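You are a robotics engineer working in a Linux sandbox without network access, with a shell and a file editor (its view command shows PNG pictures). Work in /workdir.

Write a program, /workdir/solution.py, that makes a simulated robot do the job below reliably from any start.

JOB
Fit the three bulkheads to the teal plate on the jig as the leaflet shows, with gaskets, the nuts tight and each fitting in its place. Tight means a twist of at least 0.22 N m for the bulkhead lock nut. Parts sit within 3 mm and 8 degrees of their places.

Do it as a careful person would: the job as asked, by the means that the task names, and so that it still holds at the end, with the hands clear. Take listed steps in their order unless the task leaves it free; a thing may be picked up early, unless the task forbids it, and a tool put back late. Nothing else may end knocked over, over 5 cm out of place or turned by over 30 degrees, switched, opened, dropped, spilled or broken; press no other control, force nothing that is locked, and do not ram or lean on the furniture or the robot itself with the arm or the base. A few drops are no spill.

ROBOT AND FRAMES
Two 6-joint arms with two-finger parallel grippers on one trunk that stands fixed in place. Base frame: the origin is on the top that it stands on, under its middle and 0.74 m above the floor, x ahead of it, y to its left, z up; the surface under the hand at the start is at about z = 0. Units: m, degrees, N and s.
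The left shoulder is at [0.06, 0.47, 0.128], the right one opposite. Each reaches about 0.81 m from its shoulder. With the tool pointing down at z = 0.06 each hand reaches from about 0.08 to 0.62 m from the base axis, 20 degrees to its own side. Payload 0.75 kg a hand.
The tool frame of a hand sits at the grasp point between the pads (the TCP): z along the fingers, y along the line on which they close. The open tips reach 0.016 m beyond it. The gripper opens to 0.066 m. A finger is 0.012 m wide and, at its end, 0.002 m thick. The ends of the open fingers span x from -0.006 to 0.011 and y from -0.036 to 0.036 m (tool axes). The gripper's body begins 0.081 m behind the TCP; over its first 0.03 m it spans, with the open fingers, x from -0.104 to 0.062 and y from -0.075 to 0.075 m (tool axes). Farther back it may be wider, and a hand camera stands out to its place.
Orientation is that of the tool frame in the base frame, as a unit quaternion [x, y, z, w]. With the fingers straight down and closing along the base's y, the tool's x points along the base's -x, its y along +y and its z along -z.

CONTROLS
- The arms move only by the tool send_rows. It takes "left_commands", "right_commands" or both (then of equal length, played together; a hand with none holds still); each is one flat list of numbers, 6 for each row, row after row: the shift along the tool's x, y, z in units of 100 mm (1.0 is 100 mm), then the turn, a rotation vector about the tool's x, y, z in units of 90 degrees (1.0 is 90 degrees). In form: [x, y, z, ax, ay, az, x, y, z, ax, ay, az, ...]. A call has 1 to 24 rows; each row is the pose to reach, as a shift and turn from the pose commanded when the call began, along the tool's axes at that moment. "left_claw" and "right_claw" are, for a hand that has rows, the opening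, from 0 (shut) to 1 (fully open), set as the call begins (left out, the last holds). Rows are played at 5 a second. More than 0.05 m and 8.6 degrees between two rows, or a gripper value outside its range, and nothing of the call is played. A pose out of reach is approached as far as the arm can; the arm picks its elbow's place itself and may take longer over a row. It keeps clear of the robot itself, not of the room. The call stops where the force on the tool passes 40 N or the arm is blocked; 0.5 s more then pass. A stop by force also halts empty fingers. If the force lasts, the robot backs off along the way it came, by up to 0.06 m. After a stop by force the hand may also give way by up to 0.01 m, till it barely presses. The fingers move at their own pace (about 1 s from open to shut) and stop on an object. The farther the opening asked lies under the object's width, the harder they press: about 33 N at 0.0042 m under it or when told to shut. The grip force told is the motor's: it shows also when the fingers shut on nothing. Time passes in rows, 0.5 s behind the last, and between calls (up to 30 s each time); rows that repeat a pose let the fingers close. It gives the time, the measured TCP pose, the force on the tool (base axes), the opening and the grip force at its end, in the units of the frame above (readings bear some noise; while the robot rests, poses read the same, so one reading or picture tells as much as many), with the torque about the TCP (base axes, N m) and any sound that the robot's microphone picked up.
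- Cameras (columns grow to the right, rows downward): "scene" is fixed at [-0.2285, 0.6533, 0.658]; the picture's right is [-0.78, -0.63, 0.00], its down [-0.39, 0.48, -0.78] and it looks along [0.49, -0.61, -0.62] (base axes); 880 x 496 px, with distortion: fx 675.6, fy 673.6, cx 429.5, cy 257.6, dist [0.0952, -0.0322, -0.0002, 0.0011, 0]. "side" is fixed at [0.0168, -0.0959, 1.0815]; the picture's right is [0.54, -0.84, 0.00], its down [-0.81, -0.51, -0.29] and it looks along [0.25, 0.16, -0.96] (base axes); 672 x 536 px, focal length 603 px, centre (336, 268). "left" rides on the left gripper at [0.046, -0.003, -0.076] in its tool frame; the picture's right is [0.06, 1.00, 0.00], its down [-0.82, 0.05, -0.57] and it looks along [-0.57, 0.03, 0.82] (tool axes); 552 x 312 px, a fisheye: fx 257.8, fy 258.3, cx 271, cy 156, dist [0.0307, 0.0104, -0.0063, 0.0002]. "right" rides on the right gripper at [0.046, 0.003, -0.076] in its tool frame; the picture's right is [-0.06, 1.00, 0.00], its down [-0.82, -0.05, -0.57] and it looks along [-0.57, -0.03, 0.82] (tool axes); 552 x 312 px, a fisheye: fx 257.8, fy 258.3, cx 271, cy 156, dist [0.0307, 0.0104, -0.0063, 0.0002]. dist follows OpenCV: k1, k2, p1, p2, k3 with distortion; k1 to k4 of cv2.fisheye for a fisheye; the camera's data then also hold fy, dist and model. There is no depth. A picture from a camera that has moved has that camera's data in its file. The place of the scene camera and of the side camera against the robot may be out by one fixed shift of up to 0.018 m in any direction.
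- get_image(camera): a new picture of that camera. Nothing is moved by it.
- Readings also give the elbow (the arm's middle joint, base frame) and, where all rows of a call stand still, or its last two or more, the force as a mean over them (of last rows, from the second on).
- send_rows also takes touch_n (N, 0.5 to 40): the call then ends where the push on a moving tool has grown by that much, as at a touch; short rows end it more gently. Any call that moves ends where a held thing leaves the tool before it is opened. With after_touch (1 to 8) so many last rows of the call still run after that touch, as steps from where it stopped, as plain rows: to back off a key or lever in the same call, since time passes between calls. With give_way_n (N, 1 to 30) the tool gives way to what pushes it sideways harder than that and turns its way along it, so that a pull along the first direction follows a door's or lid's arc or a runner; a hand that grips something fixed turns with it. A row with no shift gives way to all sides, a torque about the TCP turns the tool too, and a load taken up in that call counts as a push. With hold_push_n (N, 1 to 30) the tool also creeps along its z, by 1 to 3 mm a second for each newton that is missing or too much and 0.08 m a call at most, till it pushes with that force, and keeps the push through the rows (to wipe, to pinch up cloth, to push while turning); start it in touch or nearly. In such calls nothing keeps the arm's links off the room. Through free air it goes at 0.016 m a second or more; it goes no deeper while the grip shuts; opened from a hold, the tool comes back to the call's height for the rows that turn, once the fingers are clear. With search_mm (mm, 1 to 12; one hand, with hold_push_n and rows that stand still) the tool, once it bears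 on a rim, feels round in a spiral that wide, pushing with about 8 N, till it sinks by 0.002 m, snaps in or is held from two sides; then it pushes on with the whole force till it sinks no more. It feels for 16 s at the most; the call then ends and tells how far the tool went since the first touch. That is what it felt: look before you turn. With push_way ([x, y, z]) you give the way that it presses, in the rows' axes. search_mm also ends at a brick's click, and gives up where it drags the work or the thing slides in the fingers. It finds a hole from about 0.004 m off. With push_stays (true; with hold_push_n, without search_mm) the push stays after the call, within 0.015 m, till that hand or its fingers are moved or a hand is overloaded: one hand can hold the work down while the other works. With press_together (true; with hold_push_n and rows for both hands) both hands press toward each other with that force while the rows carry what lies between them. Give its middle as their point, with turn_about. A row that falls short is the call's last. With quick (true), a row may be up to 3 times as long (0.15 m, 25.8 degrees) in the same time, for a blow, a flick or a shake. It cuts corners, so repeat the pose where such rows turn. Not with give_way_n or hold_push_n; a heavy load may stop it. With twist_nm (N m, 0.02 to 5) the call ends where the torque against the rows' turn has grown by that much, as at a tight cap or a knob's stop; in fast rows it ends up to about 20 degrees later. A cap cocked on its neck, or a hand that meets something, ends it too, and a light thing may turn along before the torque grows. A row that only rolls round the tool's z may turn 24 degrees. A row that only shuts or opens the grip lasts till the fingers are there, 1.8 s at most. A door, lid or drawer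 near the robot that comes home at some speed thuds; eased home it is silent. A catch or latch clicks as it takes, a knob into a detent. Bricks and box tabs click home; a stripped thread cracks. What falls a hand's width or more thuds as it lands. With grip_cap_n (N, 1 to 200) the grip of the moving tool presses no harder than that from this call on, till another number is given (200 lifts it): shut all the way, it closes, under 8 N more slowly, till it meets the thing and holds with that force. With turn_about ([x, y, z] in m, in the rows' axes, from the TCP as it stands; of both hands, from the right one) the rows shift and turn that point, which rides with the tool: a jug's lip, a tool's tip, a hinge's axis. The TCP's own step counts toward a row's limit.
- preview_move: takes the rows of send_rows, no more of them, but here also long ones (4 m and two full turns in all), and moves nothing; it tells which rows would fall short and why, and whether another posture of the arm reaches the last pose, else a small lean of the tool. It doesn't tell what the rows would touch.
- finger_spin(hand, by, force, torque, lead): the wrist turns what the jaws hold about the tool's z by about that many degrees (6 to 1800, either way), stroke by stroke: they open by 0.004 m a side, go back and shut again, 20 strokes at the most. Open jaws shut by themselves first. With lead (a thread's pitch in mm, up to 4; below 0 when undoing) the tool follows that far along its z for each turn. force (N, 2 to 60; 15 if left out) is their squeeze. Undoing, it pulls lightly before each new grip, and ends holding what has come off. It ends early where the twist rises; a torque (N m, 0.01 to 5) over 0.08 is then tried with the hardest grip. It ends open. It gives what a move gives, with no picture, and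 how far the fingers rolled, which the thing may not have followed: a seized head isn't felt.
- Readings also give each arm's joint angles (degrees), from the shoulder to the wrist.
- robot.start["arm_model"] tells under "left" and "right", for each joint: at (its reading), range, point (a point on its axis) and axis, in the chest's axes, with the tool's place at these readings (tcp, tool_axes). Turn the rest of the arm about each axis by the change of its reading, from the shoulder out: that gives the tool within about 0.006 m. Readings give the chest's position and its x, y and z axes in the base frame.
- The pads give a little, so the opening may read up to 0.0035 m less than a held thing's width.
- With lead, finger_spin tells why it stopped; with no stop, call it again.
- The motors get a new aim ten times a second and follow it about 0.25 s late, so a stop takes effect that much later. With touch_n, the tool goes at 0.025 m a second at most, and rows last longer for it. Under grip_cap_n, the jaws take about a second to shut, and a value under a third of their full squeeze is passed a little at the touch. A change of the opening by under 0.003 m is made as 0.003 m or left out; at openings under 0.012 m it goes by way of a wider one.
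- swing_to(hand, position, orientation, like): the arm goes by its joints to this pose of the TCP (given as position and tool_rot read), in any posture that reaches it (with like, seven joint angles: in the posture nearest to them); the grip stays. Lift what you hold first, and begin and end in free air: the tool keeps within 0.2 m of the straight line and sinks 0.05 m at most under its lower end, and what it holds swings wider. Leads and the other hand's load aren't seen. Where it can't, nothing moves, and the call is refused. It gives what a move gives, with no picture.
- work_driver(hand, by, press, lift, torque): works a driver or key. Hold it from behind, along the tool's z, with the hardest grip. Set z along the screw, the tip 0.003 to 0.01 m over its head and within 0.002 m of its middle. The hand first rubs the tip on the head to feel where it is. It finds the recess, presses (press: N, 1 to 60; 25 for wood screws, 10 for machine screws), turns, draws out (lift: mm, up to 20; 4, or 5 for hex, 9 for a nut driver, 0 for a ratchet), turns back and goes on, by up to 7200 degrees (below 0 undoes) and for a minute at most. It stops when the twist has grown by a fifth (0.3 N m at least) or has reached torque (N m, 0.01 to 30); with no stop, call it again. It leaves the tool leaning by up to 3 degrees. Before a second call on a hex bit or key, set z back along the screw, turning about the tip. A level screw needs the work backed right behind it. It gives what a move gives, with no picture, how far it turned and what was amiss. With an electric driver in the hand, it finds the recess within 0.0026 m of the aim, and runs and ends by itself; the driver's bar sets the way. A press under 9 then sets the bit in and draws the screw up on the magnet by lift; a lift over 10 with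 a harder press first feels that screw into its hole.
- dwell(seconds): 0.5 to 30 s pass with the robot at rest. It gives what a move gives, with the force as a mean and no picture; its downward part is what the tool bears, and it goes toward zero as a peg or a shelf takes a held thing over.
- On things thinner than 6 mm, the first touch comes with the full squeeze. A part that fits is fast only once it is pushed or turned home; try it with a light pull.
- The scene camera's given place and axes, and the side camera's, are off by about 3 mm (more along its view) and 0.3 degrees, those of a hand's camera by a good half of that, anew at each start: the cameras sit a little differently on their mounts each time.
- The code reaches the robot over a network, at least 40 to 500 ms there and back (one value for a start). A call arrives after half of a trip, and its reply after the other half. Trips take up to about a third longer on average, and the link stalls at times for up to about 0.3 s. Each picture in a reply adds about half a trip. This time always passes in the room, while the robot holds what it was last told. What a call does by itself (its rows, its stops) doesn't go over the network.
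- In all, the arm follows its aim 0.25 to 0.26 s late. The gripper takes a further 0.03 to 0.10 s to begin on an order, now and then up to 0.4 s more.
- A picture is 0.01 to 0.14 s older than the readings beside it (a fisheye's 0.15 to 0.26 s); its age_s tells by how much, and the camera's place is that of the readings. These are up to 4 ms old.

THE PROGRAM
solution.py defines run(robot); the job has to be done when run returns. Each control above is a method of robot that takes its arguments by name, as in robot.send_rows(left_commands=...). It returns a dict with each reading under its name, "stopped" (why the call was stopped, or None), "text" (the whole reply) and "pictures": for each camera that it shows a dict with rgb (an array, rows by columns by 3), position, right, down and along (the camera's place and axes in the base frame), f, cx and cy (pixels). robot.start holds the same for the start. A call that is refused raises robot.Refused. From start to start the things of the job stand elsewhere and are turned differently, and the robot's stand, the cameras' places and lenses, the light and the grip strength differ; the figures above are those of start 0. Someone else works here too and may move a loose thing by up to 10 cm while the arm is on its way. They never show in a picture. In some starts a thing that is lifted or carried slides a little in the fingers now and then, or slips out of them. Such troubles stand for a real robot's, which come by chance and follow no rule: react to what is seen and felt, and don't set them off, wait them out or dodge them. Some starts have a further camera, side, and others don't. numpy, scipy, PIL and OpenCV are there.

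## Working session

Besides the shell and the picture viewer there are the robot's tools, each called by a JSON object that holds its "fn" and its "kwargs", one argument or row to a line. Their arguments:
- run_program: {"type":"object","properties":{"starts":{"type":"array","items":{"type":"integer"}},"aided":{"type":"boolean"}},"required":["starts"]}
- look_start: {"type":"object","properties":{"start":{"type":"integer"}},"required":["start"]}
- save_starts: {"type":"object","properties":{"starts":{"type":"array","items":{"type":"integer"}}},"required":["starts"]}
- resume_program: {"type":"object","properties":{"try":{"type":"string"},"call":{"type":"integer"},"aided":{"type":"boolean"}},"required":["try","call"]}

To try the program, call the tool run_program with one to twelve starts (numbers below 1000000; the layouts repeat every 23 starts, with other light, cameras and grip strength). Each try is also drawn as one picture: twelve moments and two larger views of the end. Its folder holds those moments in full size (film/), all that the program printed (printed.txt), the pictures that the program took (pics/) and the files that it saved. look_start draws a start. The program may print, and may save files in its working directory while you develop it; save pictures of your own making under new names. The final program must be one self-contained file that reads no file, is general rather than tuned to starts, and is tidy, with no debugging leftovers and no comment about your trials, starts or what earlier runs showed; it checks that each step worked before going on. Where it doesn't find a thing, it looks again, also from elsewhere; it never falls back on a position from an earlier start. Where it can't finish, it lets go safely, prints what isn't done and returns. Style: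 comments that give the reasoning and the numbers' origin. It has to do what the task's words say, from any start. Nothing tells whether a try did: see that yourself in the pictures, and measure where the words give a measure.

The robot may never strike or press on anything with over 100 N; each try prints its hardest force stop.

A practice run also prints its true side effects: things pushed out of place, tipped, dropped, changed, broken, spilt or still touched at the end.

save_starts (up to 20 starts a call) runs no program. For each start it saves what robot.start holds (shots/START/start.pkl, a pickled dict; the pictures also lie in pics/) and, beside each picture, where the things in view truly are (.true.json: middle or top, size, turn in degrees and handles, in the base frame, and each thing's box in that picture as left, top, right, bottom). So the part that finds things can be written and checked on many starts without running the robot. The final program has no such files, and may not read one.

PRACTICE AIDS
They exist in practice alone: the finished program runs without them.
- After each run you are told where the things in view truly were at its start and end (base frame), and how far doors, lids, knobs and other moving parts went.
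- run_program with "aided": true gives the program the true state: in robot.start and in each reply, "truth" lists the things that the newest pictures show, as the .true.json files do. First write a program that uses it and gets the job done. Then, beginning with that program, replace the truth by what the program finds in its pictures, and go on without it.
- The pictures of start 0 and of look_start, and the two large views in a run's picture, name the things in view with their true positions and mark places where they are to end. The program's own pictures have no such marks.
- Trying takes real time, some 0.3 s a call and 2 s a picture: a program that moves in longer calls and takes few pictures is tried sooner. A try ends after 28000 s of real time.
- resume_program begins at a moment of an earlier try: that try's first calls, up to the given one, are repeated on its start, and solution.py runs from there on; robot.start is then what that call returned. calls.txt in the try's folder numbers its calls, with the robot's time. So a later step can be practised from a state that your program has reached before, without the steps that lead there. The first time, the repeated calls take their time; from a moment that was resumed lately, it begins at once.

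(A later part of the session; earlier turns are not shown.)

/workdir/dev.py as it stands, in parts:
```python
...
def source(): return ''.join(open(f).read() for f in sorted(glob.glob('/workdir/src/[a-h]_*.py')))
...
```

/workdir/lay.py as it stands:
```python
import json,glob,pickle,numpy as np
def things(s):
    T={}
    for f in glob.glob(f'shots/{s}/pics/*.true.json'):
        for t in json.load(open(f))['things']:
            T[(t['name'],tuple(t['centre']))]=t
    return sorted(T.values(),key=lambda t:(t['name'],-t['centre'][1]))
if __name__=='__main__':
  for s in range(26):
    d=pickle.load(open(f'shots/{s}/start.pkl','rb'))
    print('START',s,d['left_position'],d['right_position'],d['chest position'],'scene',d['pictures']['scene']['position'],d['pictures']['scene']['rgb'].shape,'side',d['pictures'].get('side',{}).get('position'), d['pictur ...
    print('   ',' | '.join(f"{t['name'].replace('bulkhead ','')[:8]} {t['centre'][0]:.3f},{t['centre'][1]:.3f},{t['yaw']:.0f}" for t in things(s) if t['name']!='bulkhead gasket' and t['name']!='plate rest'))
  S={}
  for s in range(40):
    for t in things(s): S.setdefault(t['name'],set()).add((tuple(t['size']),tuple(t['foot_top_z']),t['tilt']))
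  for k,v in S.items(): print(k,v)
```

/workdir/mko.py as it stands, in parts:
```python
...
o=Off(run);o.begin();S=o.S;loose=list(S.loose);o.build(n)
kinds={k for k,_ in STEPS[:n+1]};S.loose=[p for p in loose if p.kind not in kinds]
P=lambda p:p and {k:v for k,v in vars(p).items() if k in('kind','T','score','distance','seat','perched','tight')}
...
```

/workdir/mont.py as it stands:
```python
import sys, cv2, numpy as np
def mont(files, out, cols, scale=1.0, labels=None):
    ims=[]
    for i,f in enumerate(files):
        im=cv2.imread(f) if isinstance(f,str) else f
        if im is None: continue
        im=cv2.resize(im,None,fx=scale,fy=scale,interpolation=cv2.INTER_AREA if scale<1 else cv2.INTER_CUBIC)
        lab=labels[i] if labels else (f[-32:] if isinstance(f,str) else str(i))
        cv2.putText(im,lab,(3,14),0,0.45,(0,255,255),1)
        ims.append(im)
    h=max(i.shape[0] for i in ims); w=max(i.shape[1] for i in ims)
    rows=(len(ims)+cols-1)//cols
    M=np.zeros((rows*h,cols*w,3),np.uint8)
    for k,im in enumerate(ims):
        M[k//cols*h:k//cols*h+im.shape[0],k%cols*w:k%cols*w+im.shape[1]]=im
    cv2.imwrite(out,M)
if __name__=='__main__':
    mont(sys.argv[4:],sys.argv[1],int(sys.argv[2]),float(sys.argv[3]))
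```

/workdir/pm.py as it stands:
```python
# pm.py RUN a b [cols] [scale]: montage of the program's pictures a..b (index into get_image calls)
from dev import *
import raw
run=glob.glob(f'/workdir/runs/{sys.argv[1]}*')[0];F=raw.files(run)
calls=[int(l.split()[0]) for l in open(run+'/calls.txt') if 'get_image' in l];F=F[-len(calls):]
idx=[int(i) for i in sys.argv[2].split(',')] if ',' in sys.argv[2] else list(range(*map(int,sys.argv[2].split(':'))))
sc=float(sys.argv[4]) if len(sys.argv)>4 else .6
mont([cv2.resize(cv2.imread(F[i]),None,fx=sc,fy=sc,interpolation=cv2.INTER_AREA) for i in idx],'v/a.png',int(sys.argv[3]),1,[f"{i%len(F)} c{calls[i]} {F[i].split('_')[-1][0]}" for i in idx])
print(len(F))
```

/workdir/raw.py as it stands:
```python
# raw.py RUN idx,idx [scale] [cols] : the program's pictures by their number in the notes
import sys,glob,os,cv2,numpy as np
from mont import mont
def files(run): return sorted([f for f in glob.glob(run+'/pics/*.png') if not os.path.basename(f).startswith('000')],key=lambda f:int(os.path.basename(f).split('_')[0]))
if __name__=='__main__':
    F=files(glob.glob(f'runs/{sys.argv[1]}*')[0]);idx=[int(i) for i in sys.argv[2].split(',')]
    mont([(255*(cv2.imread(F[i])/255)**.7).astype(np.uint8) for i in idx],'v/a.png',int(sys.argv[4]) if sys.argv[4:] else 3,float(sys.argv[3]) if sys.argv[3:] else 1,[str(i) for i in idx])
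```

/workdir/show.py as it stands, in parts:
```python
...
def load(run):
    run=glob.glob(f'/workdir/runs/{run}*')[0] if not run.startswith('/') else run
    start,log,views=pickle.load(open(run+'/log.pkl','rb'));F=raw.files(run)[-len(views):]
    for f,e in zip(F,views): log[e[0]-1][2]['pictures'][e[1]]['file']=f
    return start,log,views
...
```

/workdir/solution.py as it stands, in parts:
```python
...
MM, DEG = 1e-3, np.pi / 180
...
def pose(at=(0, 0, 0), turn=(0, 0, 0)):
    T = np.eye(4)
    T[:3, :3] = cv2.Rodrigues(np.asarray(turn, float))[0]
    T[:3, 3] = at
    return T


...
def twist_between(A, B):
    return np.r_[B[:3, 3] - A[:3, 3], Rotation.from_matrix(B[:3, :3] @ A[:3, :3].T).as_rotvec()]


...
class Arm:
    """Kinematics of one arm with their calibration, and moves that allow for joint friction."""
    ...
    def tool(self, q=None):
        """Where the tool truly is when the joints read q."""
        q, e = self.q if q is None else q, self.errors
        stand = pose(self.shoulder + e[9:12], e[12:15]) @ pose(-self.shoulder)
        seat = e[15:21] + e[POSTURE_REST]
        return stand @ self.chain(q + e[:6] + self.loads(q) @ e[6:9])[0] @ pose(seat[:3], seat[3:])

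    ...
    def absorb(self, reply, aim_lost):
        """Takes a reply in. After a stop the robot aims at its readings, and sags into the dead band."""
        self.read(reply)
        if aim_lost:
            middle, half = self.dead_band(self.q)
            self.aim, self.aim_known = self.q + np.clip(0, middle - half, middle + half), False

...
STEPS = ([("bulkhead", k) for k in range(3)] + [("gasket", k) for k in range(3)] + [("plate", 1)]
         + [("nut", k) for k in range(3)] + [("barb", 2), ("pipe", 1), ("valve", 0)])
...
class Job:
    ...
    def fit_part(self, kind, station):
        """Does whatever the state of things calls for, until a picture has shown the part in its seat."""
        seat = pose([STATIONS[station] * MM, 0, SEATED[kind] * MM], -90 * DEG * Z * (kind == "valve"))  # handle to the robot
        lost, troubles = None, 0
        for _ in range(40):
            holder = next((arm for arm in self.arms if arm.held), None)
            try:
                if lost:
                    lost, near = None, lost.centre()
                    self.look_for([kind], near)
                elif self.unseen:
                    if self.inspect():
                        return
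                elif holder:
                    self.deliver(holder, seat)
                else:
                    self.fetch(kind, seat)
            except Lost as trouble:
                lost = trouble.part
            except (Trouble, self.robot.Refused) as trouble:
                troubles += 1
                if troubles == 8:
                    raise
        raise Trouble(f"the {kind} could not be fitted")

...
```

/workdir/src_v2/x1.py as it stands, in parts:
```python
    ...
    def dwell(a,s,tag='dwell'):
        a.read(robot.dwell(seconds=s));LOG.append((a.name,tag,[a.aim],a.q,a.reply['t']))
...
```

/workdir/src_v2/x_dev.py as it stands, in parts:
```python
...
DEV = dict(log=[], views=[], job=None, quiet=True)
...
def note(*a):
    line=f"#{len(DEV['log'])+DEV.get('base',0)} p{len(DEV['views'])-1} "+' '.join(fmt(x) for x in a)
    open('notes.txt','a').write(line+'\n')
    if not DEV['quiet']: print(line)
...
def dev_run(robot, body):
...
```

View /workdir/v/a.png

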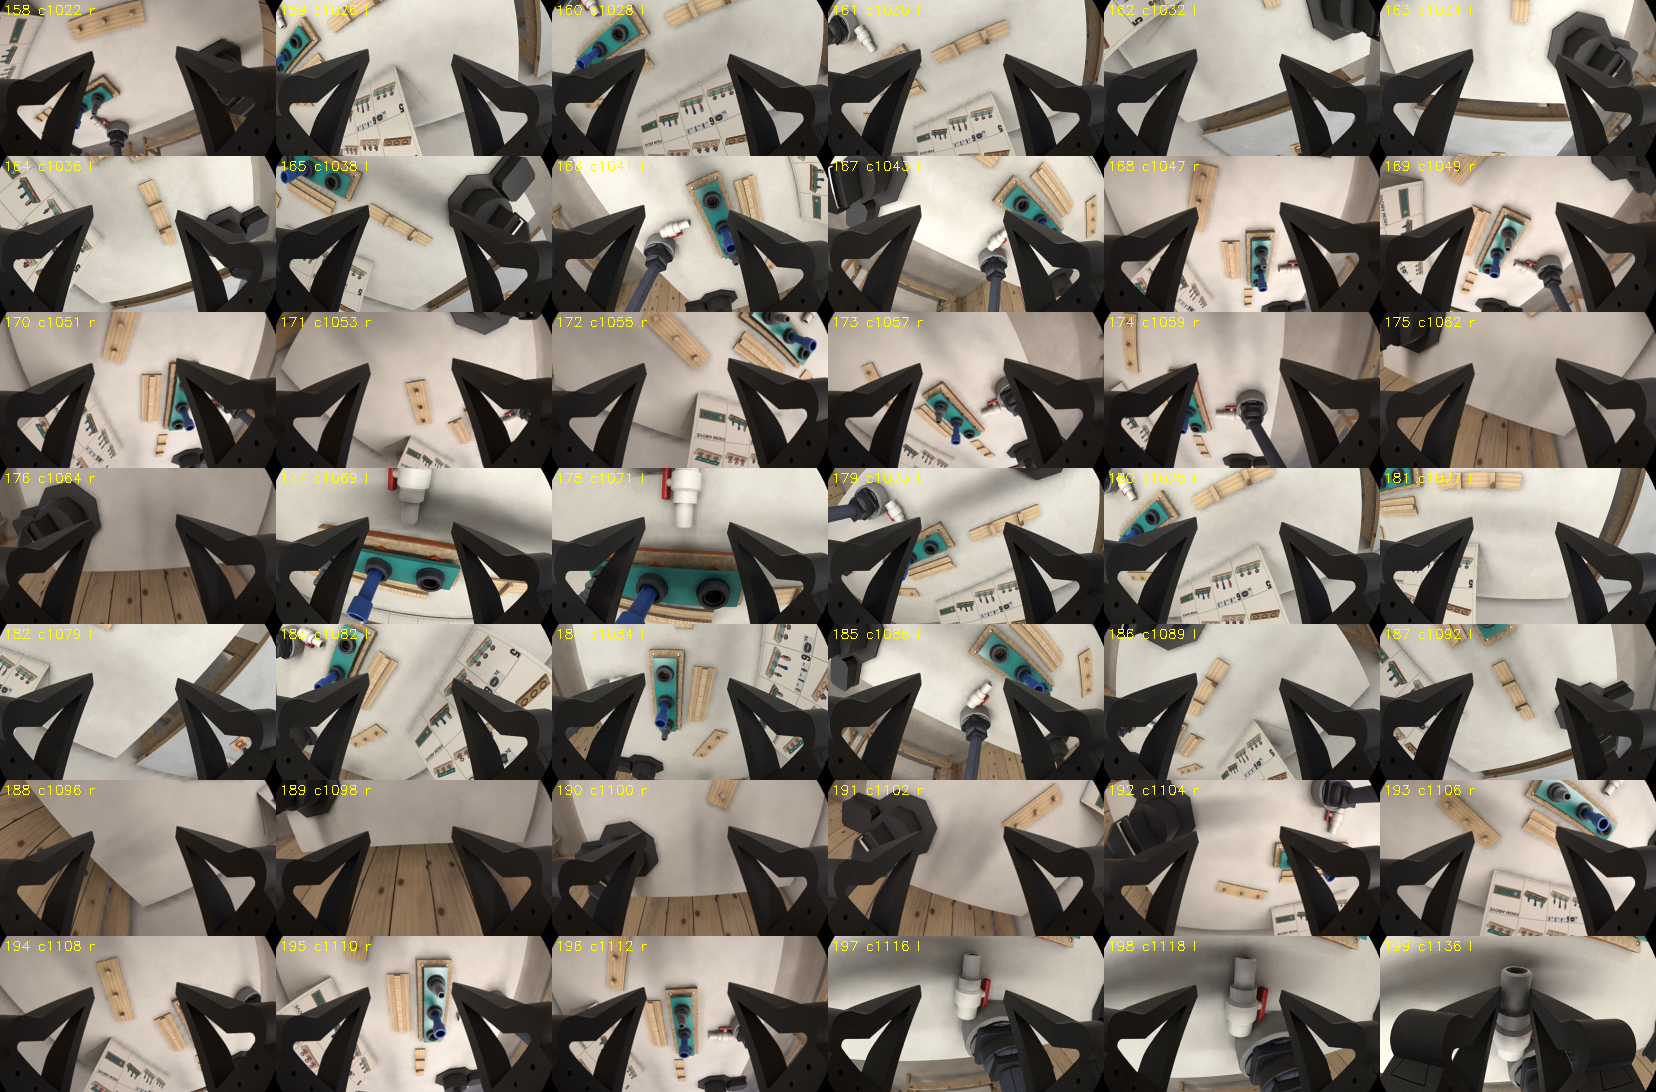

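```bash
cd /workdir && python pm.py 047_start2026 126:146 5 0.6; ls runs/047_start2026/film; python - <<'EOF'
from dev import *
import raw,json
run='/workdir/runs/047_start2026';F=raw.files(run);L=[l.split() for l in open(run+'/calls.txt')];calls=[int(l[0]) for l in L if l[3]=='get_image'];F=F[-len(calls):]
for i in range(126,146):
    d=json.load(open(F[i][:-3]+'json'));print(i,calls[i],L[calls[i]-1][1],np.round(d['position'],3).tolist(),np.round(d['along'],2).tolist())
EOF
```

```text
200
00_0s.png
01_51s.png
02_120s.png
03_221s.png
04_342s.png
05_524s.png
06_760s.png
07_939s.png
08_1157s.png
09_1505s.png
10_1854s.png
11_2173s.png
126 946 1625.3 [0.135, 0.319, 0.336] [0.59, 0.07, -0.8]
127 948 1628.6 [0.214, 0.479, 0.336] [0.57, 0.09, -0.82]
128 950 1632.4 [0.243, 0.441, 0.335] [0.23, 0.56, -0.8]
129 952 1636.6 [0.164, 0.198, 0.334] [0.26, 0.54, -0.8]
130 955 1646.4 [0.121, 0.286, 0.338] [-0.21, -0.52, -0.83]
131 957 1650.0 [0.219, 0.352, 0.339] [-0.44, -0.32, -0.84]
132 961 1661.1 [0.304, -0.371, 0.335] [0.52, -0.27, -0.81]
133 963 1663.7 [0.32, -0.436, 0.338] [0.32, -0.49, -0.81]
134 965 1666.8 [0.344, -0.349, 0.338] [0.02, -0.55, -0.83]
135 967 1672.0 [0.134, -0.315, 0.339] [0.59, 0.03, -0.81]
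136 969 1674.4 [0.215, -0.234, 0.335] [0.58, 0.02, -0.81]
137 971 1678.2 [0.237, -0.275, 0.339] [0.31, 0.53, -0.79]
138 973 1682.2 [0.122, -0.277, 0.338] [-0.28, 0.54, -0.79]
139 975 1684.8 [0.203, -0.195, 0.335] [-0.28, 0.53, -0.8]
140 978 1693.2 [-0.024, -0.213, 0.342] [0.47, -0.26, -0.84]
141 982 1732.9 [0.302, 0.375, 0.336] [0.47, 0.37, -0.8]
142 984 1735.5 [0.32, 0.441, 0.338] [0.24, 0.55, -0.8]
143 986 1740.3 [0.295, 0.157, 0.335] [0.59, 0.08, -0.8]
144 988 1742.7 [0.215, 0.238, 0.335] [0.6, 0.07, -0.8]
145 990 1747.7 [0.017, 0.289, 0.338] [0.08, -0.58, -0.81]
```

View /workdir/v/a.png

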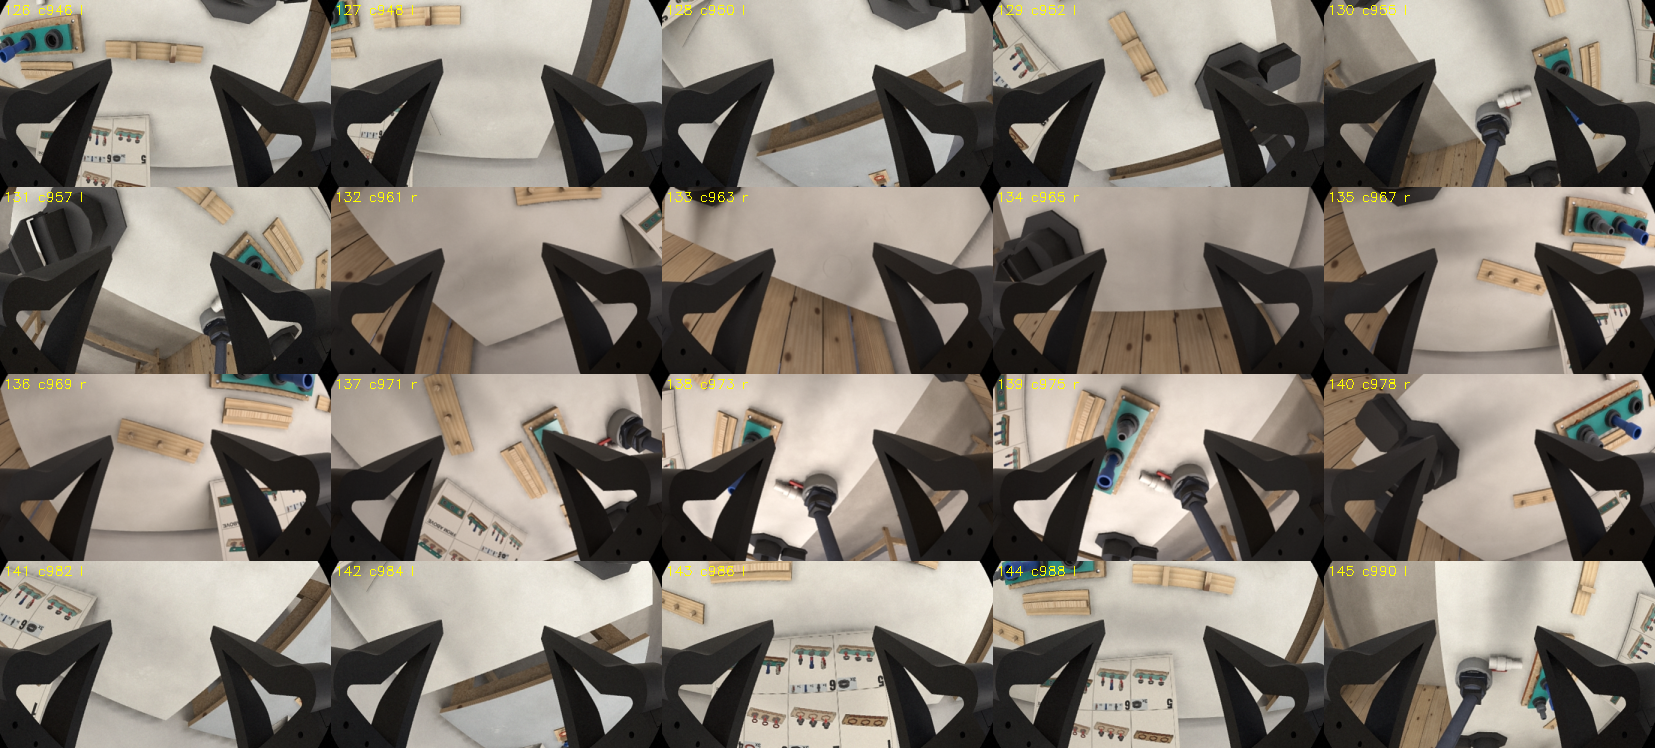

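```bash
cd /workdir && python pm.py 047_start2026 109:121 4 0.75; python - <<'EOF'
from dev import *
import raw,json
run='/workdir/runs/047_start2026';F=raw.files(run);L=[l.split() for l in open(run+'/calls.txt')];calls=[int(l[0]) for l in L if l[3]=='get_image'];F=F[-len(calls):]
for i in range(109,121):
    d=json.load(open(F[i][:-3]+'json'));print(i,calls[i],L[calls[i]-1][1],np.round(d['position'],3).tolist(),np.round(d['along'],2).tolist())
EOF
```

```text
200
109 851 1463.2 [0.19, -0.125, 0.219] [0.16, 0.58, -0.8]
110 856 1468.9 [0.188, -0.122, 0.197] [0.17, 0.58, -0.8]
111 871 1494.8 [0.152, -0.166, 0.229] [0.29, 0.53, -0.8]
112 873 1498.8 [0.333, -0.243, 0.243] [0.42, 0.43, -0.8]
113 875 1501.1 [0.332, -0.241, 0.207] [0.43, 0.43, -0.8]
114 882 1511.5 [0.332, -0.243, 0.206] [0.43, 0.42, -0.8]
115 885 1518.1 [0.179, -0.035, 0.247] [0.29, 0.53, -0.8]
116 895 1529.8 [0.18, -0.034, 0.227] [0.29, 0.52, -0.8]
117 910 1554.5 [0.152, -0.081, 0.248] [0.29, 0.53, -0.8]
118 912 1558.8 [0.209, -0.293, 0.227] [0.28, 0.53, -0.8]
119 914 1561.2 [0.212, -0.295, 0.188] [0.27, 0.54, -0.8]
120 921 1571.8 [0.209, -0.295, 0.19] [0.29, 0.55, -0.79]
```

View /workdir/v/a.png

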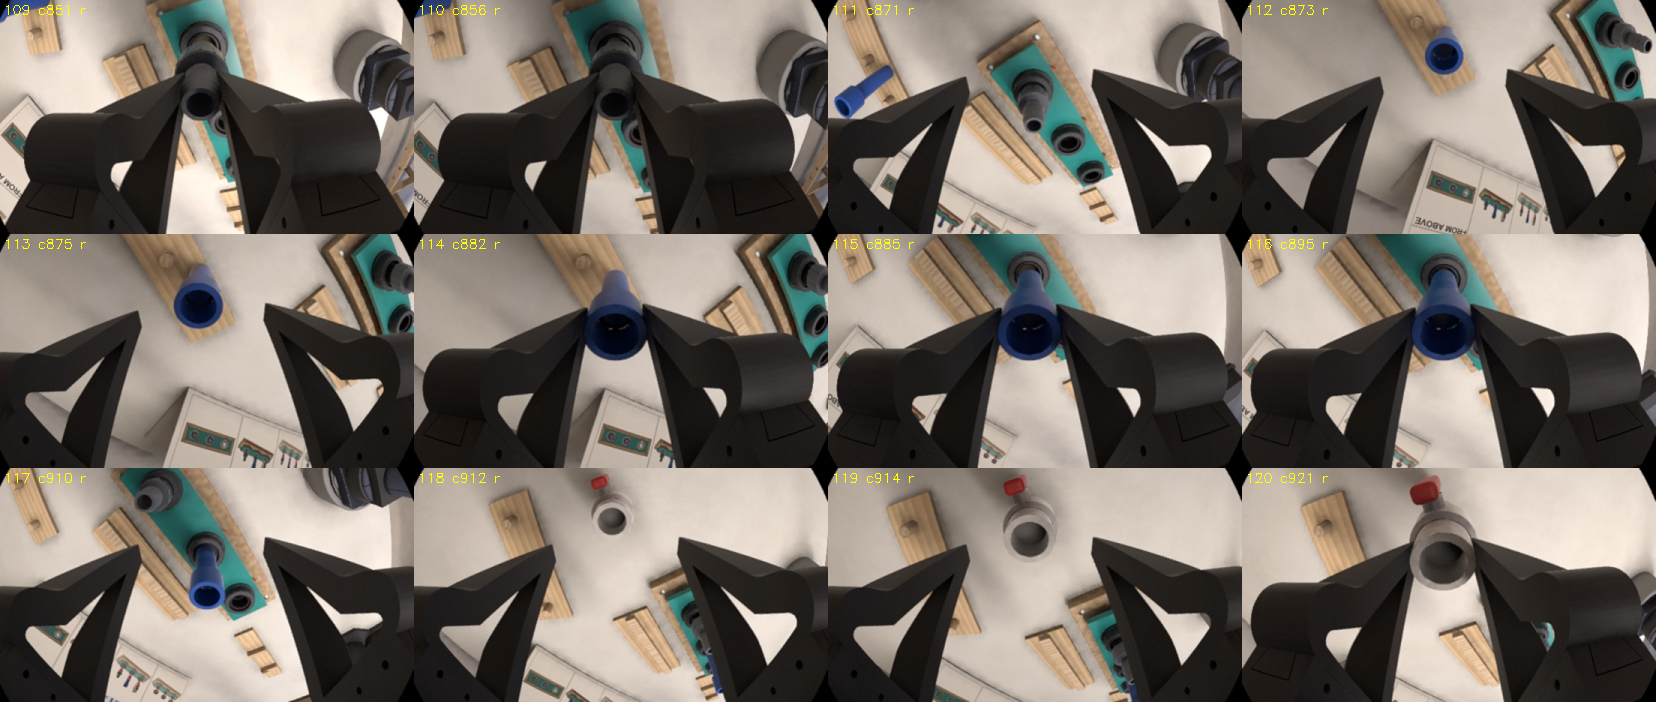

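```bash
cd /workdir && python pm.py 047_start2026 120:126 3 0.9; sed -n 921,946p runs/047_start2026/calls.txt | awk '{d=$2-p;p=$2;printf "%s:%.1f%s ",$1,d,($4=="send_rows"?"":$4)}'; echo; python - <<'EOF'
from dev import *
import raw,json
run='/workdir/runs/047_start2026';F=raw.files(run);L=[l.split() for l in open(run+'/calls.txt')];calls=[int(l[0]) for l in L if l[3]=='get_image'];F=F[-len(calls):]
for i in range(120,126):
    d=json.load(open(F[i][:-3]+'json'));print(i,calls[i],L[calls[i]-1][1],np.round(d['position'],3).tolist(),np.round(d['along'],2).tolist())
EOF
```

```text
200
921:1571.8get_image 922:1.9 923:3.6 924:3.4 925:0.1get_image 926:2.0 927:1.8 928:1.3 929:1.8 930:1.2 931:1.6 932:2.0 933:1.4 934:3.9 935:3.4 936:4.2 937:4.0 938:0.1get_image 939:6.2 940:0.1get_image 941:2.3 942:0.1get_image 943:3.0 944:0.1get_image 945:3.9 946:0.1get_image 
120 921 1571.8 [0.209, -0.295, 0.19] [0.29, 0.55, -0.79]
121 925 1580.8 [0.063, 0.023, 0.191] [0.51, 0.2, -0.83]
122 938 1609.5 [0.122, 0.072, 0.228] [-0.22, -0.52, -0.83]
123 940 1615.8 [0.233, 0.201, 0.34] [0.36, -0.46, -0.81]
124 942 1618.2 [0.233, 0.281, 0.338] [0.36, -0.45, -0.82]
125 944 1621.3 [0.298, 0.261, 0.336] [0.54, -0.21, -0.81]
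```

View /workdir/v/a.png

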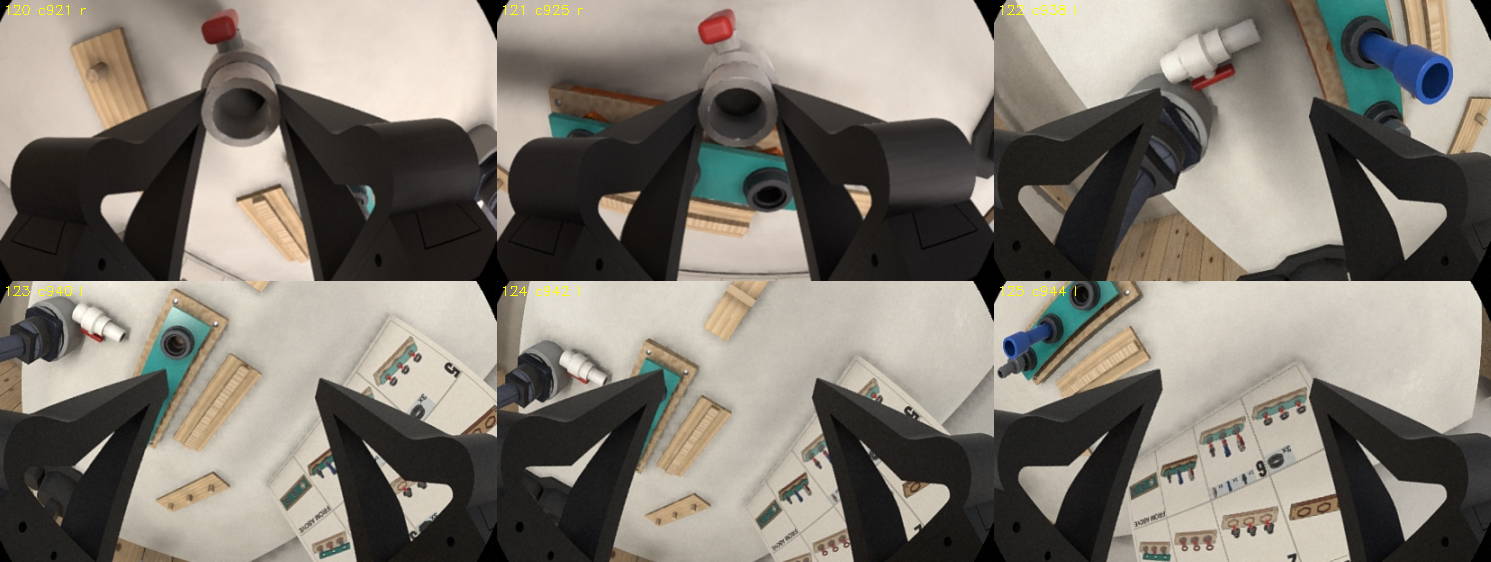

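{"fn": "save_starts", "kwargs": {
  "starts": [2034,2026]
}}

```text
shots/2034: start.pkl, pics/000_scene.true.json, pics/000_right.true.json, pics/000_left.true.json, pics/000_side.true.json
shots/2026: start.pkl, pics/000_scene.true.json, pics/000_right.true.json, pics/000_left.true.json, pics/000_side.true.json
```

```bash
cd /workdir && cat > src/x22.py <<'EOF'
_step=Arm.step
def step(self,s):
    q=self.q.copy();_step(self,s);note('step',s/DEG*10,'got',(self.q-q)/DEG*10,'lag',self.extra_lag.ravel()/DEG*10)
Arm.step=step
_settle=Arm.settle
def settle(self,T,point=0*Z,*a):
    n=len(DEV['log']);w=lambda:twist_between(self.tool()@pose(point),T@pose(point))/np.repeat([MM,DEG],3);w0=w()
    _settle(self,T,point,*a);note('settle',len(DEV['log'])-n,w0,w())
Arm.settle=settle
def body(job):
    r=job.robot.dwell(seconds=0.5)
    for a in job.arms:
        a.absorb(r,True)
    try:
        for kind,k in STEPS[len(job.scene.built):][:1]:
            job.fit_part(kind,k)
        print('ALL DONE')
    except Trouble as t: print('FAILED',t);note('FAILED',str(t))
def run(robot): dev_run(robot,body)
EOF
sed -i 's/kinds={k for k,_ in STEPS\[:n+1\]}/kinds={k for k,_ in STEPS[:n+int(x=="x20")]}/' mko.py; python mko.py 047_start2034 7 x22 && sed -i 's/for _ in range(40):/for _ in range(3):/' solution.py
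```

```text
['pipe [0.3608, -0.1821, 0.0474] tilt 0 toward 178 score 0.98 perched False', 'nut [0.3615, -0.2778, 0.0076] tilt 0 toward -169 score 0.99 perched False', 'nut [0.046, -0.1663, 0.0076] tilt 0 toward -78 score 0.97 perched False', 'nut [0.1492, -0.2491, 0.0076] tilt 0 toward -109 score 0.99 perched False', 'valve [0.3554, -0.3725, 0.0407] tilt 0 toward 118 score 0.68 perched False', 'barb [0.034, -0.3147, 0.041] tilt 0 toward 164 score 0.83 perched False']
```

{"fn": "resume_program", "kwargs": {
  "try": "047_start2034",
  "call": 415
}}

```text
start 2034: the program ran to its end; ended at 850 s after 95 calls; force stops 0; side effects: none; picture: runs/049_start2034/film.png
truly, at the start (base frame, m): bulkhead plate middle [0.26, 0.283, 0.024], turned -84.0 degrees; small bulkhead middle [0.056, 0.186, 0.016], turned 102.0 degrees; bulkhead gasket middle [0.357, 0.049, 0.019], turned -93.0 degrees; small bulkhead middle [0.108, 0.299, 0.016], turned -106.0 degrees; bulkhead gasket middle [0.353, -0.02, 0.019], turned -93.0 degrees; small bulkhead middle [0.49, 0.204, 0.016], turned -140.0 degrees; bulkhead gasket middle [0.349, -0.09, 0.019], turned -93.0 degrees; drain valve middle [0.36, -0.365, 0.044], turned 177.0 degrees; overflow pipe middle [0.363, -0.175, 0.048], turned -86.0 degrees; return barb middle [0.036, -0.312, 0.037], turned 98.0 degrees; bulkhead lock nut middle [0.047, -0.163, 0.008], turned 174.0 degrees; bulkhead lock nut middle [0.152, -0.245, 0.008], turned 4.0 degrees; bulkhead lock nut middle [0.366, -0.27, 0.008], turned -168.0 degrees; gasket board middle [0.353, -0.02, 0.009], turned -93.0 degrees; plate rest middle [0.26, 0.283, 0.01], turned -84.0 degrees; bulkhead leaflet middle [0.568, -0.075, 0.133], turned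 -99.0 degrees
truly, at the end (base frame, m): bulkhead plate middle [0.209, -0.05, 0.034], turned -90.0 degrees; small bulkhead middle [0.209, -0.135, 0.034], turned 90.0 degrees; bulkhead gasket middle [0.208, 0.035, 0.028], turned -94.0 degrees; small bulkhead middle [0.208, 0.035, 0.034], turned -93.0 degrees; bulkhead gasket middle [0.209, -0.05, 0.028], turned -109.0 degrees; small bulkhead middle [0.209, -0.049, 0.034], turned 150.0 degrees; bulkhead gasket middle [0.209, -0.135, 0.028], turned -119.0 degrees; drain valve middle [0.36, -0.365, 0.044], turned 177.0 degrees; overflow pipe middle [0.363, -0.175, 0.048], turned -86.0 degrees; return barb middle [0.036, -0.312, 0.037], turned 98.0 degrees; bulkhead lock nut middle [0.208, 0.035, 0.045], turned 148.0 degrees; bulkhead lock nut middle [0.152, -0.245, 0.008], turned 4.0 degrees; bulkhead lock nut middle [0.366, -0.27, 0.008], turned -168.0 degrees; gasket board middle [0.353, -0.02, 0.009], turned -93.0 degrees; plate rest middle [0.261, 0.283, 0.01], turned -84.0 degrees; bulkhead leaflet middle [0.568, -0.075, 0.133], turned -99.0 degrees
ALL DONE
```

```bash
cd /workdir; grep -v " jig score\|at seat\| press " runs/049_start2034/notes.txt | cut -c1-175 | sed 's/ lag.*//' | head -120
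```

```text
#1 p-1 == nut 0
#1 p-1 take nut right True 1.92 [0.046 -0.166 0.000] h90/l0 [0.209 0.029 0.038] h74/l0
#8 p0 closely ('nut', np.float64(0.97)) [-2.0 -0.2 0.1]
#10 p1 closely ('nut', np.float64(0.94)) [-1.1 0.4 0.1]
#11 p1 step [3.6 0.0 0.0 0.0 1.1 3.9] got [1.4 -0.2 0.1 0.2 3.1 2.0]
#12 p1 step [2.2 0.0 0.0 0.0 -2.1 0.0] got [3.1 0.8 -0.4 0.1 -0.6 0.0]
#12 p1 settle 2 [-1.9 -0.6 0.4 0.1 -0.0 -0.0] [0.4 0.5 0.7 0.4 -0.0 -0.3]
#14 p1 step [-0.8 0.0 0.0 0.0 2.6 0.0] got [-0.9 0.2 -0.1 0.0 2.8 -2.0]
#14 p1 settle 1 [0.4 -0.9 -0.1 0.0 -0.0 -0.0] [-0.1 0.1 -0.1 0.3 -0.0 -0.2]
#15 p1 gripped nut 39.40 29.00 [-0.7 0.6 -0.4]
#17 p2 hold 0.28 1.21 [-0.7 -0.0 -0.1 -0.1 -0.6 0.0]
#20 p3 hold 0.91 1.16 [0.0 0.0 0.0 0.0 0.0 0.0]
#20 p3 line up [-5.0 3.2 -18.6 0.6 -0.3 0.3]
#22 p3 step [0.0 -1.5 0.0 0.0 2.7 0.0] got [0.7 -1.9 2.1 -1.1 0.0 2.0]
#22 p3 settle 1 [-0.2 -0.8 1.4 0.1 0.1 0.0] [0.2 -0.1 0.7 0.2 0.2 0.1]
#23 p4 line up [0.9 -0.7 0.2 0.2 0.2 0.1]
#24 p4 step [-1.1 0.0 0.0 0.0 1.1 -2.5] got [-0.0 -0.3 0.8 0.0 6.0 0.0]
#25 p4 step [-1.1 0.0 0.0 0.0 -5.8 -2.9] got [-1.9 0.1 -1.1 0.1 -8.1 -5.0]
#26 p4 step [0.7 0.0 0.0 0.0 3.5 2.6] got [0.0 -0.1 -0.2 0.0 1.9 1.0]
#27 p4 step [0.6 0.0 0.0 0.0 2.0 0.0] got [0.8 -0.3 0.4 -0.1 0.5 1.0]
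#28 p4 step [-0.2 0.0 0.0 0.0 1.2 0.0] got [-0.2 0.0 -0.5 -0.1 0.4 -1.0]
#29 p4 step [0.0 0.0 0.0 0.0 1.3 0.0] got [-0.3 0.1 -3.5 -0.1 3.5 0.0]
#30 p4 step [0.4 2.5 0.0 0.0 1.3 0.0] got [1.3 4.7 -2.8 0.1 5.3 0.0]
#31 p4 step [-0.9 0.0 0.0 0.0 -1.1 0.0] got [-0.1 0.1 -0.9 -0.0 0.1 0.0]
#32 p4 step [-0.8 0.0 0.0 0.0 0.0 0.0] got [-0.8 0.3 -0.3 0.1 -1.4 -1.0]
#33 p4 step [0.0 0.0 0.0 0.0 1.6 2.5] got [-0.0 -0.2 0.2 1.0 -0.2 2.0]
#34 p4 step [-0.4 0.0 0.0 0.0 1.6 0.0] got [-1.4 -0.2 0.2 -0.1 0.3 -1.0]
#35 p4 step [1.0 0.0 0.0 0.0 1.1 0.0] got [0.1 -0.0 0.0 0.0 0.0 0.0]
#35 p4 settle 12 [0.9 -0.7 0.2 0.2 0.2 0.1] [-0.9 -0.2 0.0 0.6 -0.0 -0.0]
#36 p5 line up [-0.9 -0.3 0.4 0.7 -0.0 -0.1]
#37 p5 step [0.8 0.0 0.0 0.0 1.3 0.0] got [2.1 -0.3 1.0 0.0 0.1 0.0]
#38 p5 step [-1.2 0.0 0.0 0.0 0.0 0.0] got [-1.7 -0.1 -0.2 0.1 -0.1 -1.0]
#38 p5 settle 2 [-0.9 -0.3 0.4 0.7 -0.0 -0.1] [-0.4 -0.1 0.4 0.7 -0.0 -0.2]
#39 p6 line up [-0.3 -0.1 0.5 0.8 -0.0 -0.2]
#42 p6 inserted 0.84
#43 p6 settle 0 [-0.6 -0.1 -0.7 0.3 -0.0 -0.0] [-0.6 -0.1 -0.7 0.3 -0.0 -0.0]
#44 p6 stroke 169.10 0.06 40.30 [1.0 1.4]
#46 p6 step [-0.4 1.6 0.0 0.0 2.6 0.0] got [-0.6 0.1 0.1 0.1 5.5 -1.0]
#47 p6 step [0.2 1.6 0.0 0.0 -3.0 0.0] got [0.1 0.2 -0.1 -0.3 -1.1 0.0]
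#48 p6 step [0.2 1.4 0.0 0.0 -1.8 0.0] got [0.3 0.3 2.2 -1.9 -4.9 0.0]
#48 p6 settle 3 [0.0 -1.1 -1.5 0.1 -0.0 0.0] [-0.6 0.0 0.1 0.4 0.1 -0.1]
#49 p6 stroke 338.70 0.05 39.20 [0.3 1.6]
#51 p6 step [-2.0 -2.5 10.4 0.6 -10.5 -2.1] got [-1.8 -0.5 9.6 -0.3 -12.1 -4.0]
#52 p6 step [0.0 -1.5 0.0 0.0 2.6 2.5] got [-0.2 -0.0 2.5 0.3 -3.1 2.0]
#53 p6 step [0.2 -2.8 0.0 0.0 2.8 0.0] got [0.6 -4.1 1.8 -2.1 -0.1 2.0]
#53 p6 settle 3 [1.3 -1.3 -3.1 0.3 -0.0 -0.0] [-0.4 -0.2 -0.3 -0.3 0.4 0.1]
#54 p6 stroke 507.90 0.08 40.20 [0.4 0.7]
#56 p6 step [-1.1 2.9 1.6 1.5 1.2 -1.5] got [-0.4 3.1 3.1 1.9 3.1 -1.0]
#57 p6 step [-0.8 -1.0 0.0 0.0 -3.7 0.0] got [0.2 -0.0 -5.5 -0.9 -0.4 0.0]
#58 p6 step [-0.7 2.0 0.0 0.0 3.1 0.0] got [-0.0 1.5 0.3 -1.4 7.5 0.0]
#59 p6 step [-0.1 0.0 0.0 0.0 -4.6 0.0] got [0.4 -0.6 0.3 -1.8 -5.9 2.0]
#59 p6 settle 4 [0.1 -1.5 -3.4 -0.5 0.3 0.0] [-0.2 -0.3 -0.7 0.2 0.3 0.0]
#60 p6 stroke 677.40 0.05 39.50 [0.5 1.0]
#62 p6 step [-0.7 2.7 0.0 0.0 1.5 0.0] got [-1.7 3.4 0.2 0.1 1.4 -1.0]
#62 p6 settle 1 [0.4 -0.9 -2.5 0.1 0.2 -0.0] [-0.8 0.4 0.6 0.6 0.1 0.1]
#63 p6 stroke 847.10 0.08 39.70 [0.1 1.2]
#65 p6 step [-0.6 2.2 0.0 0.0 1.7 0.0] got [-1.9 3.6 0.1 0.1 2.4 -2.0]
#66 p6 step [1.3 -1.3 0.0 0.0 -1.1 0.0] got [1.1 -0.3 -0.5 0.0 -2.9 1.0]
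#66 p6 settle 2 [0.3 -0.9 -2.1 0.3 0.3 -0.0] [-0.4 -0.7 0.7 0.5 0.2 -0.0]
#67 p6 stroke 1016.60 0.05 40.30 [-0.3 1.6]
#69 p6 step [-1.1 2.0 0.0 0.0 1.4 0.0] got [-1.0 3.0 -0.1 -0.0 2.7 -2.0]
#70 p6 step [-1.9 -6.9 10.9 4.6 -14.0 -1.9] got [-0.8 -5.5 8.8 3.7 -16.4 -3.0]
#71 p6 step [-0.8 0.0 0.0 0.0 4.8 0.0] got [-1.7 -0.2 -2.0 0.1 6.1 -2.0]
#72 p6 step [0.9 1.1 0.0 0.0 1.1 3.7] got [0.1 2.7 -2.5 -0.9 3.2 3.0]
#73 p6 step [1.1 0.0 0.0 0.0 0.7 0.0] got [1.9 -0.1 -0.1 -1.0 -0.0 0.0]
#73 p6 settle 5 [0.8 -0.9 -1.9 0.6 0.3 -0.0] [0.2 -0.4 -0.0 0.5 0.1 -0.2]
#74 p6 STOP send_rows stopped in row 14 (right hand): the torque grew by the amount asked; the commanded pose is now the measured one
#74 p6 stroke 1103.00 -0.14 39.50 [0.2 1.4]
#76 p6 step [-0.9 1.1 0.0 0.0 0.7 0.0] got [-0.4 0.1 -0.5 -0.1 -3.5 -7.0]
#77 p6 step [-0.5 1.2 0.0 0.0 4.8 6.4] got [-0.1 -0.7 1.5 1.0 2.7 2.0]
#78 p6 step [-0.8 1.2 0.0 0.0 0.4 3.6] got [-1.0 -0.5 1.7 -0.0 -2.6 -2.0]
#79 p6 step [0.2 0.0 0.0 0.0 1.2 5.7] got [-0.2 -0.6 0.3 -0.0 -0.3 0.0]
#80 p6 step [0.5 1.1 0.0 0.0 1.0 5.7] got [-0.2 -0.2 -0.3 -0.1 -0.6 -1.0]
#81 p6 step [0.7 1.4 0.0 0.0 2.0 6.8] got [0.2 -0.1 -0.2 0.1 -0.1 1.0]
#82 p6 step [0.4 1.6 0.0 0.0 2.3 5.7] got [-0.4 -0.5 -2.0 0.9 5.2 -1.0]
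#83 p6 step [0.1 -1.1 8.0 1.0 -9.9 5.5] got [0.3 -14.9 8.8 3.1 -13.2 -2.0]
#84 p6 step [-0.2 13.8 -0.8 -2.1 3.4 7.5] got [-1.8 6.0 -3.4 -2.9 5.5 2.0]
#85 p6 step [1.6 7.8 2.6 0.8 -2.1 5.5] got [2.1 1.4 -0.1 1.0 -0.2 2.0]
#86 p6 step [-0.5 6.5 2.6 -0.2 -1.9 3.5] got [-0.0 -0.2 2.2 1.0 -3.8 -4.0]
#87 p6 step [-0.5 6.6 0.5 -1.2 1.8 7.5] got [-0.9 1.6 0.5 -0.9 2.8 1.0]
#87 p6 settle 12 [0.7 -0.6 -1.0 0.5 0.1 -0.0] [-0.3 -0.1 -4.6 -0.4 0.1 -0.6]
#89 p6 tighten 0.18 39.00
#90 p6 tighten 0.40 39.00
#95 p7 placed nut 0.92 [0.0 -0.0 0.6 -1.0 -0.7 -0.0]
```

```bash
cd /workdir && cat > t60.py <<'EOF'
from dev import *
exec(source())
np.set_printoptions(precision=2,suppress=True,linewidth=200)
start,log,_=pickle.load(open(glob.glob(f'/workdir/runs/{sys.argv[1]}*')[0]+'/log.pkl','rb'))
h=sys.argv[2]
for i in range(int(sys.argv[3]),int(sys.argv[4])):
    n,k,r=log[i-1]
    if isinstance(r,str) or h+'_position' not in r: print(i,n);continue
    c=np.reshape(k.get(h+'_commands',[0]*6),(-1,6))
    print(i,n[:5],len(c),(c[-1]*[100,100,100,90,90,90]).round(1),'pos',(np.array(r[h+'_position'])*1e3).round(1),'q',np.delete(r[h+'_joint angles'],2),'gap',round(r[h+'_finger_gap']*1e3,1),'F',r[h+'_contact_force'],'T',r[h+'_torque'],(r['stopped'] or '')[:20])
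EOF
python t60.py 049_start2034 right 66 96
```

```text
66 send_ 3 [ 0.  -0.1  0.1  0.  -0.  -0.2] pos [202.1  39.2  65.2] q [ 73.3  37.1  65.7   3.1  75.  -83.9] gap 49.8 F [3.2, 9.2, 1.1] T [-0.04, 0.04, 0.03] 
67 send_ 23 [  0.   0.   0.   0.   0. 170.] pos [199.2  39.9  66. ] q [73.5 37.1 65.7  3.3 75.1 85.6] gap 40.3 F [2.1, 4.9, -0.6] T [-0.14, 0.1, 0.05] 
68 send_ 13 [  -0.   -0.   -0.   -0.   -0. -170.] pos [200.9  39.4  66.8] q [ 73.4  37.1  65.6   3.   75.3 -84. ] gap 50.4 F [-1.8, -4.5, -1.8] T [0.12, 0.0, -0.06] 
69 send_ 3 [ 0.   0.1  0.9 -0.2  0.1 -0. ] pos [201.4  38.   64.1] q [ 73.3  37.4  65.5   3.   75.5 -84.2] gap 50.4 F [-2.9, -8.2, -3.6] T [0.26, -0.19, -0.03] 
70 send_ 4 [ 0.1 -0.1 -0.   0.7 -0.5 -0.1] pos [201.6  40.3  64.9] q [ 73.3  36.8  66.4   3.4  73.9 -84.5] gap 50.4 F [4.0, 14.0, 1.9] T [-0.26, 0.11, -0.03] 
71 send_ 3 [ 0.   0.   0.2 -0.2  0.1 -0.2] pos [202.7  38.8  66.1] q [ 73.1  36.8  66.2   3.4  74.5 -84.7] gap 50.4 F [0.4, 1.5, -0.2] T [-0.22, 0.14, -0.01] 
72 send_ 3 [-0.  -0.  -0.2 -0.1 -0.   0.2] pos [202.8  38.5  64.9] q [ 73.1  37.   66.    3.3  74.9 -84.4] gap 50.4 F [0.9, 1.6, -1.2] T [-0.19, 0.09, 0.06] 
73 send_ 3 [-0.   0.   0.1 -0.2  0.1 -0.1] pos [201.5  38.9  65. ] q [ 73.3  37.   66.    3.2  74.9 -84.4] gap 50.4 F [0.6, 3.0, 1.0] T [-0.17, 0.0, 0.01] 
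74 send_ 23 [  0.   0.   0.   0.   0. 170.] pos [200.9  38.8  65.6] q [73.3 37.  65.8  3.3 75.2  2. ] gap 39.5 F [-0.3, -0.6, -0.2] T [-0.03, 0.13, -0.14] stopped in row 14 (r
75 send_ 9 [ -0.  -0.  -0.  -0.  -0. -87.] pos [201.   39.1  65.5] q [ 73.3  37.   65.8   3.2  75.  -85.3] gap 50.2 F [1.1, 2.0, 0.2] T [-0.18, 0.09, -0.01] 
76 send_ 3 [ -0.2  -3.4 -12.7   1.6  -0.1  -0.3] pos [201.8  40.4  65.7] q [ 73.3  37.   65.8   3.2  74.7 -86. ] gap 50.2 F [6.7, 19.0, -0.6] T [-0.28, 0.09, 0.05] 
77 send_ 3 [ 0.  -0.  -0.1 -0.   0.  -0.1] pos [201.1  39.   65.6] q [ 73.3  37.   65.9   3.3  74.9 -85.8] gap 50.2 F [2.7, 9.5, -3.8] T [0.04, -0.09, -0.01] 
78 send_ 3 [-0.   0.   0.1  0.1 -0.1 -0. ] pos [202.1  38.9  65.2] q [ 73.2  36.9  66.    3.3  74.6 -86. ] gap 50.2 F [7.0, 18.3, -0.7] T [-0.22, 0.08, -0.02] 
79 send_ 3 [-0.  -0.1 -0.7  0.2 -0.   0. ] pos [202.3  38.9  65.6] q [ 73.2  36.9  66.1   3.3  74.6 -86. ] gap 50.2 F [4.8, 16.2, -0.6] T [-0.27, 0.08, -0.03] 
80 send_ 3 [ 0.   0.   0.6 -0.   0.   0. ] pos [202.6  39.2  65.9] q [ 73.2  36.8  66.1   3.3  74.6 -86.1] gap 50.2 F [4.6, 11.9, -2.5] T [-0.29, 0.11, 0.0] 
81 send_ 3 [ 0. -0. -0. -0.  0.  0.] pos [202.4  39.4  66.1] q [ 73.2  36.8  66.1   3.3  74.6 -86. ] gap 50.2 F [4.1, 14.8, -2.5] T [-0.22, 0.13, -0.02] 
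82 send_ 3 [-0.  0. -0. -0. -0.  0.] pos [202.2  38.6  67.6] q [ 73.2  36.8  65.9   3.4  75.1 -86.1] gap 50.2 F [-0.5, -0.9, -3.7] T [-0.24, 0.14, -0.06] 
83 send_ 4 [ 0.  -0.   0.   0.4 -0.2  0. ] pos [201.6  40.9  77. ] q [ 73.2  35.3  66.8   3.7  73.8 -86.3] gap 50.2 F [-1.2, -1.4, -1.0] T [-0.03, 0.03, -0.02] 
84 send_ 4 [-0. -0. -0. -0. -0.  0.] pos [203.8  39.3  73.1] q [ 73.   35.9  66.4   3.4  74.3 -86.1] gap 50.2 F [-2.5, -10.2, -3.8] T [0.27, -0.06, -0.03] 
85 send_ 4 [-0. -0. -0. -0. -0.  0.] pos [201.6  39.9  71.9] q [ 73.2  36.   66.4   3.5  74.3 -85.9] gap 50.2 F [-3.2, -9.4, -5.5] T [0.25, -0.01, -0.02] 
86 send_ 3 [-0. -0. -0. -0. -0.  0.] pos [201.4  40.3  71. ] q [ 73.2  36.   66.6   3.6  73.9 -86.3] gap 50.2 F [-0.3, -0.9, -3.0] T [0.26, -0.11, -0.03] 
87 send_ 4 [-0. -0. -0. -0. -0.  0.] pos [202.1  38.7  69.2] q [ 73.1  36.2  66.7   3.5  74.2 -86.2] gap 50.2 F [-1.6, -5.5, -3.4] T [-0.28, 0.0, -0.01] 
88 send_ 6 [0. 0. 0. 0. 0. 0.] pos [202.1  39.5  70. ] q [ 73.1  36.2  66.6   3.5  74.1 -86.2] gap 39.0 F [-2.4, -5.9, -0.3] T [0.13, -0.11, -0.02] 
89 send_ 5 [0. 0. 0. 0. 0. 2.] pos [202.   39.3  69.9] q [ 73.1  36.1  66.6   3.5  74.1 -85.4] gap 39.0 F [-1.8, -5.3, -0.1] T [0.25, -0.16, 0.18] 
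90 send_ 5 [0. 0. 0. 0. 0. 2.] pos [202.   39.3  70. ] q [ 73.1  36.1  66.6   3.5  74.1 -84.1] gap 39.0 F [-2.3, -6.8, 0.5] T [0.23, -0.06, 0.4] 
91 send_ 3 [ 0. -0.  0. -0. -0.  0.] pos [201.9  39.7  70.5] q [ 73.1  36.1  66.5   3.6  74.1 -82.4] gap 52.0 F [-2.8, -5.8, -3.2] T [-0.02, -0.09, 0.06] 
92 send_ 6 [ -2.5  -1.9 -30.8   0.6  -0.3  -1.1] pos [204.2  39.9 101.4] q [ 72.9  34.3  63.8   3.5  77.8 -82.9] gap 52.0 F [1.0, 1.7, -2.3] T [-0.31, 0.01, 0.03] 
93 swing 1 [0 0 0 0 0 0] pos [204.2  40.6 101.5] q [ 72.9  34.3  63.8   3.5  77.6 -82.9] gap 52.0 F [0.2, 1.2, -1.6] T [0.21, -0.16, -0.01] 
94 send_ 12 [ 38.8  29.8 -20.9  -1.2   1.   34.7] pos [227.5  -5.4 119.4] q [ 68.9  26.9  72.6   3.2  77.9 -52.4] gap 65.9 F [-4.8, -10.9, -4.7] T [0.23, -0.13, -0.01] 
95 get_image
```

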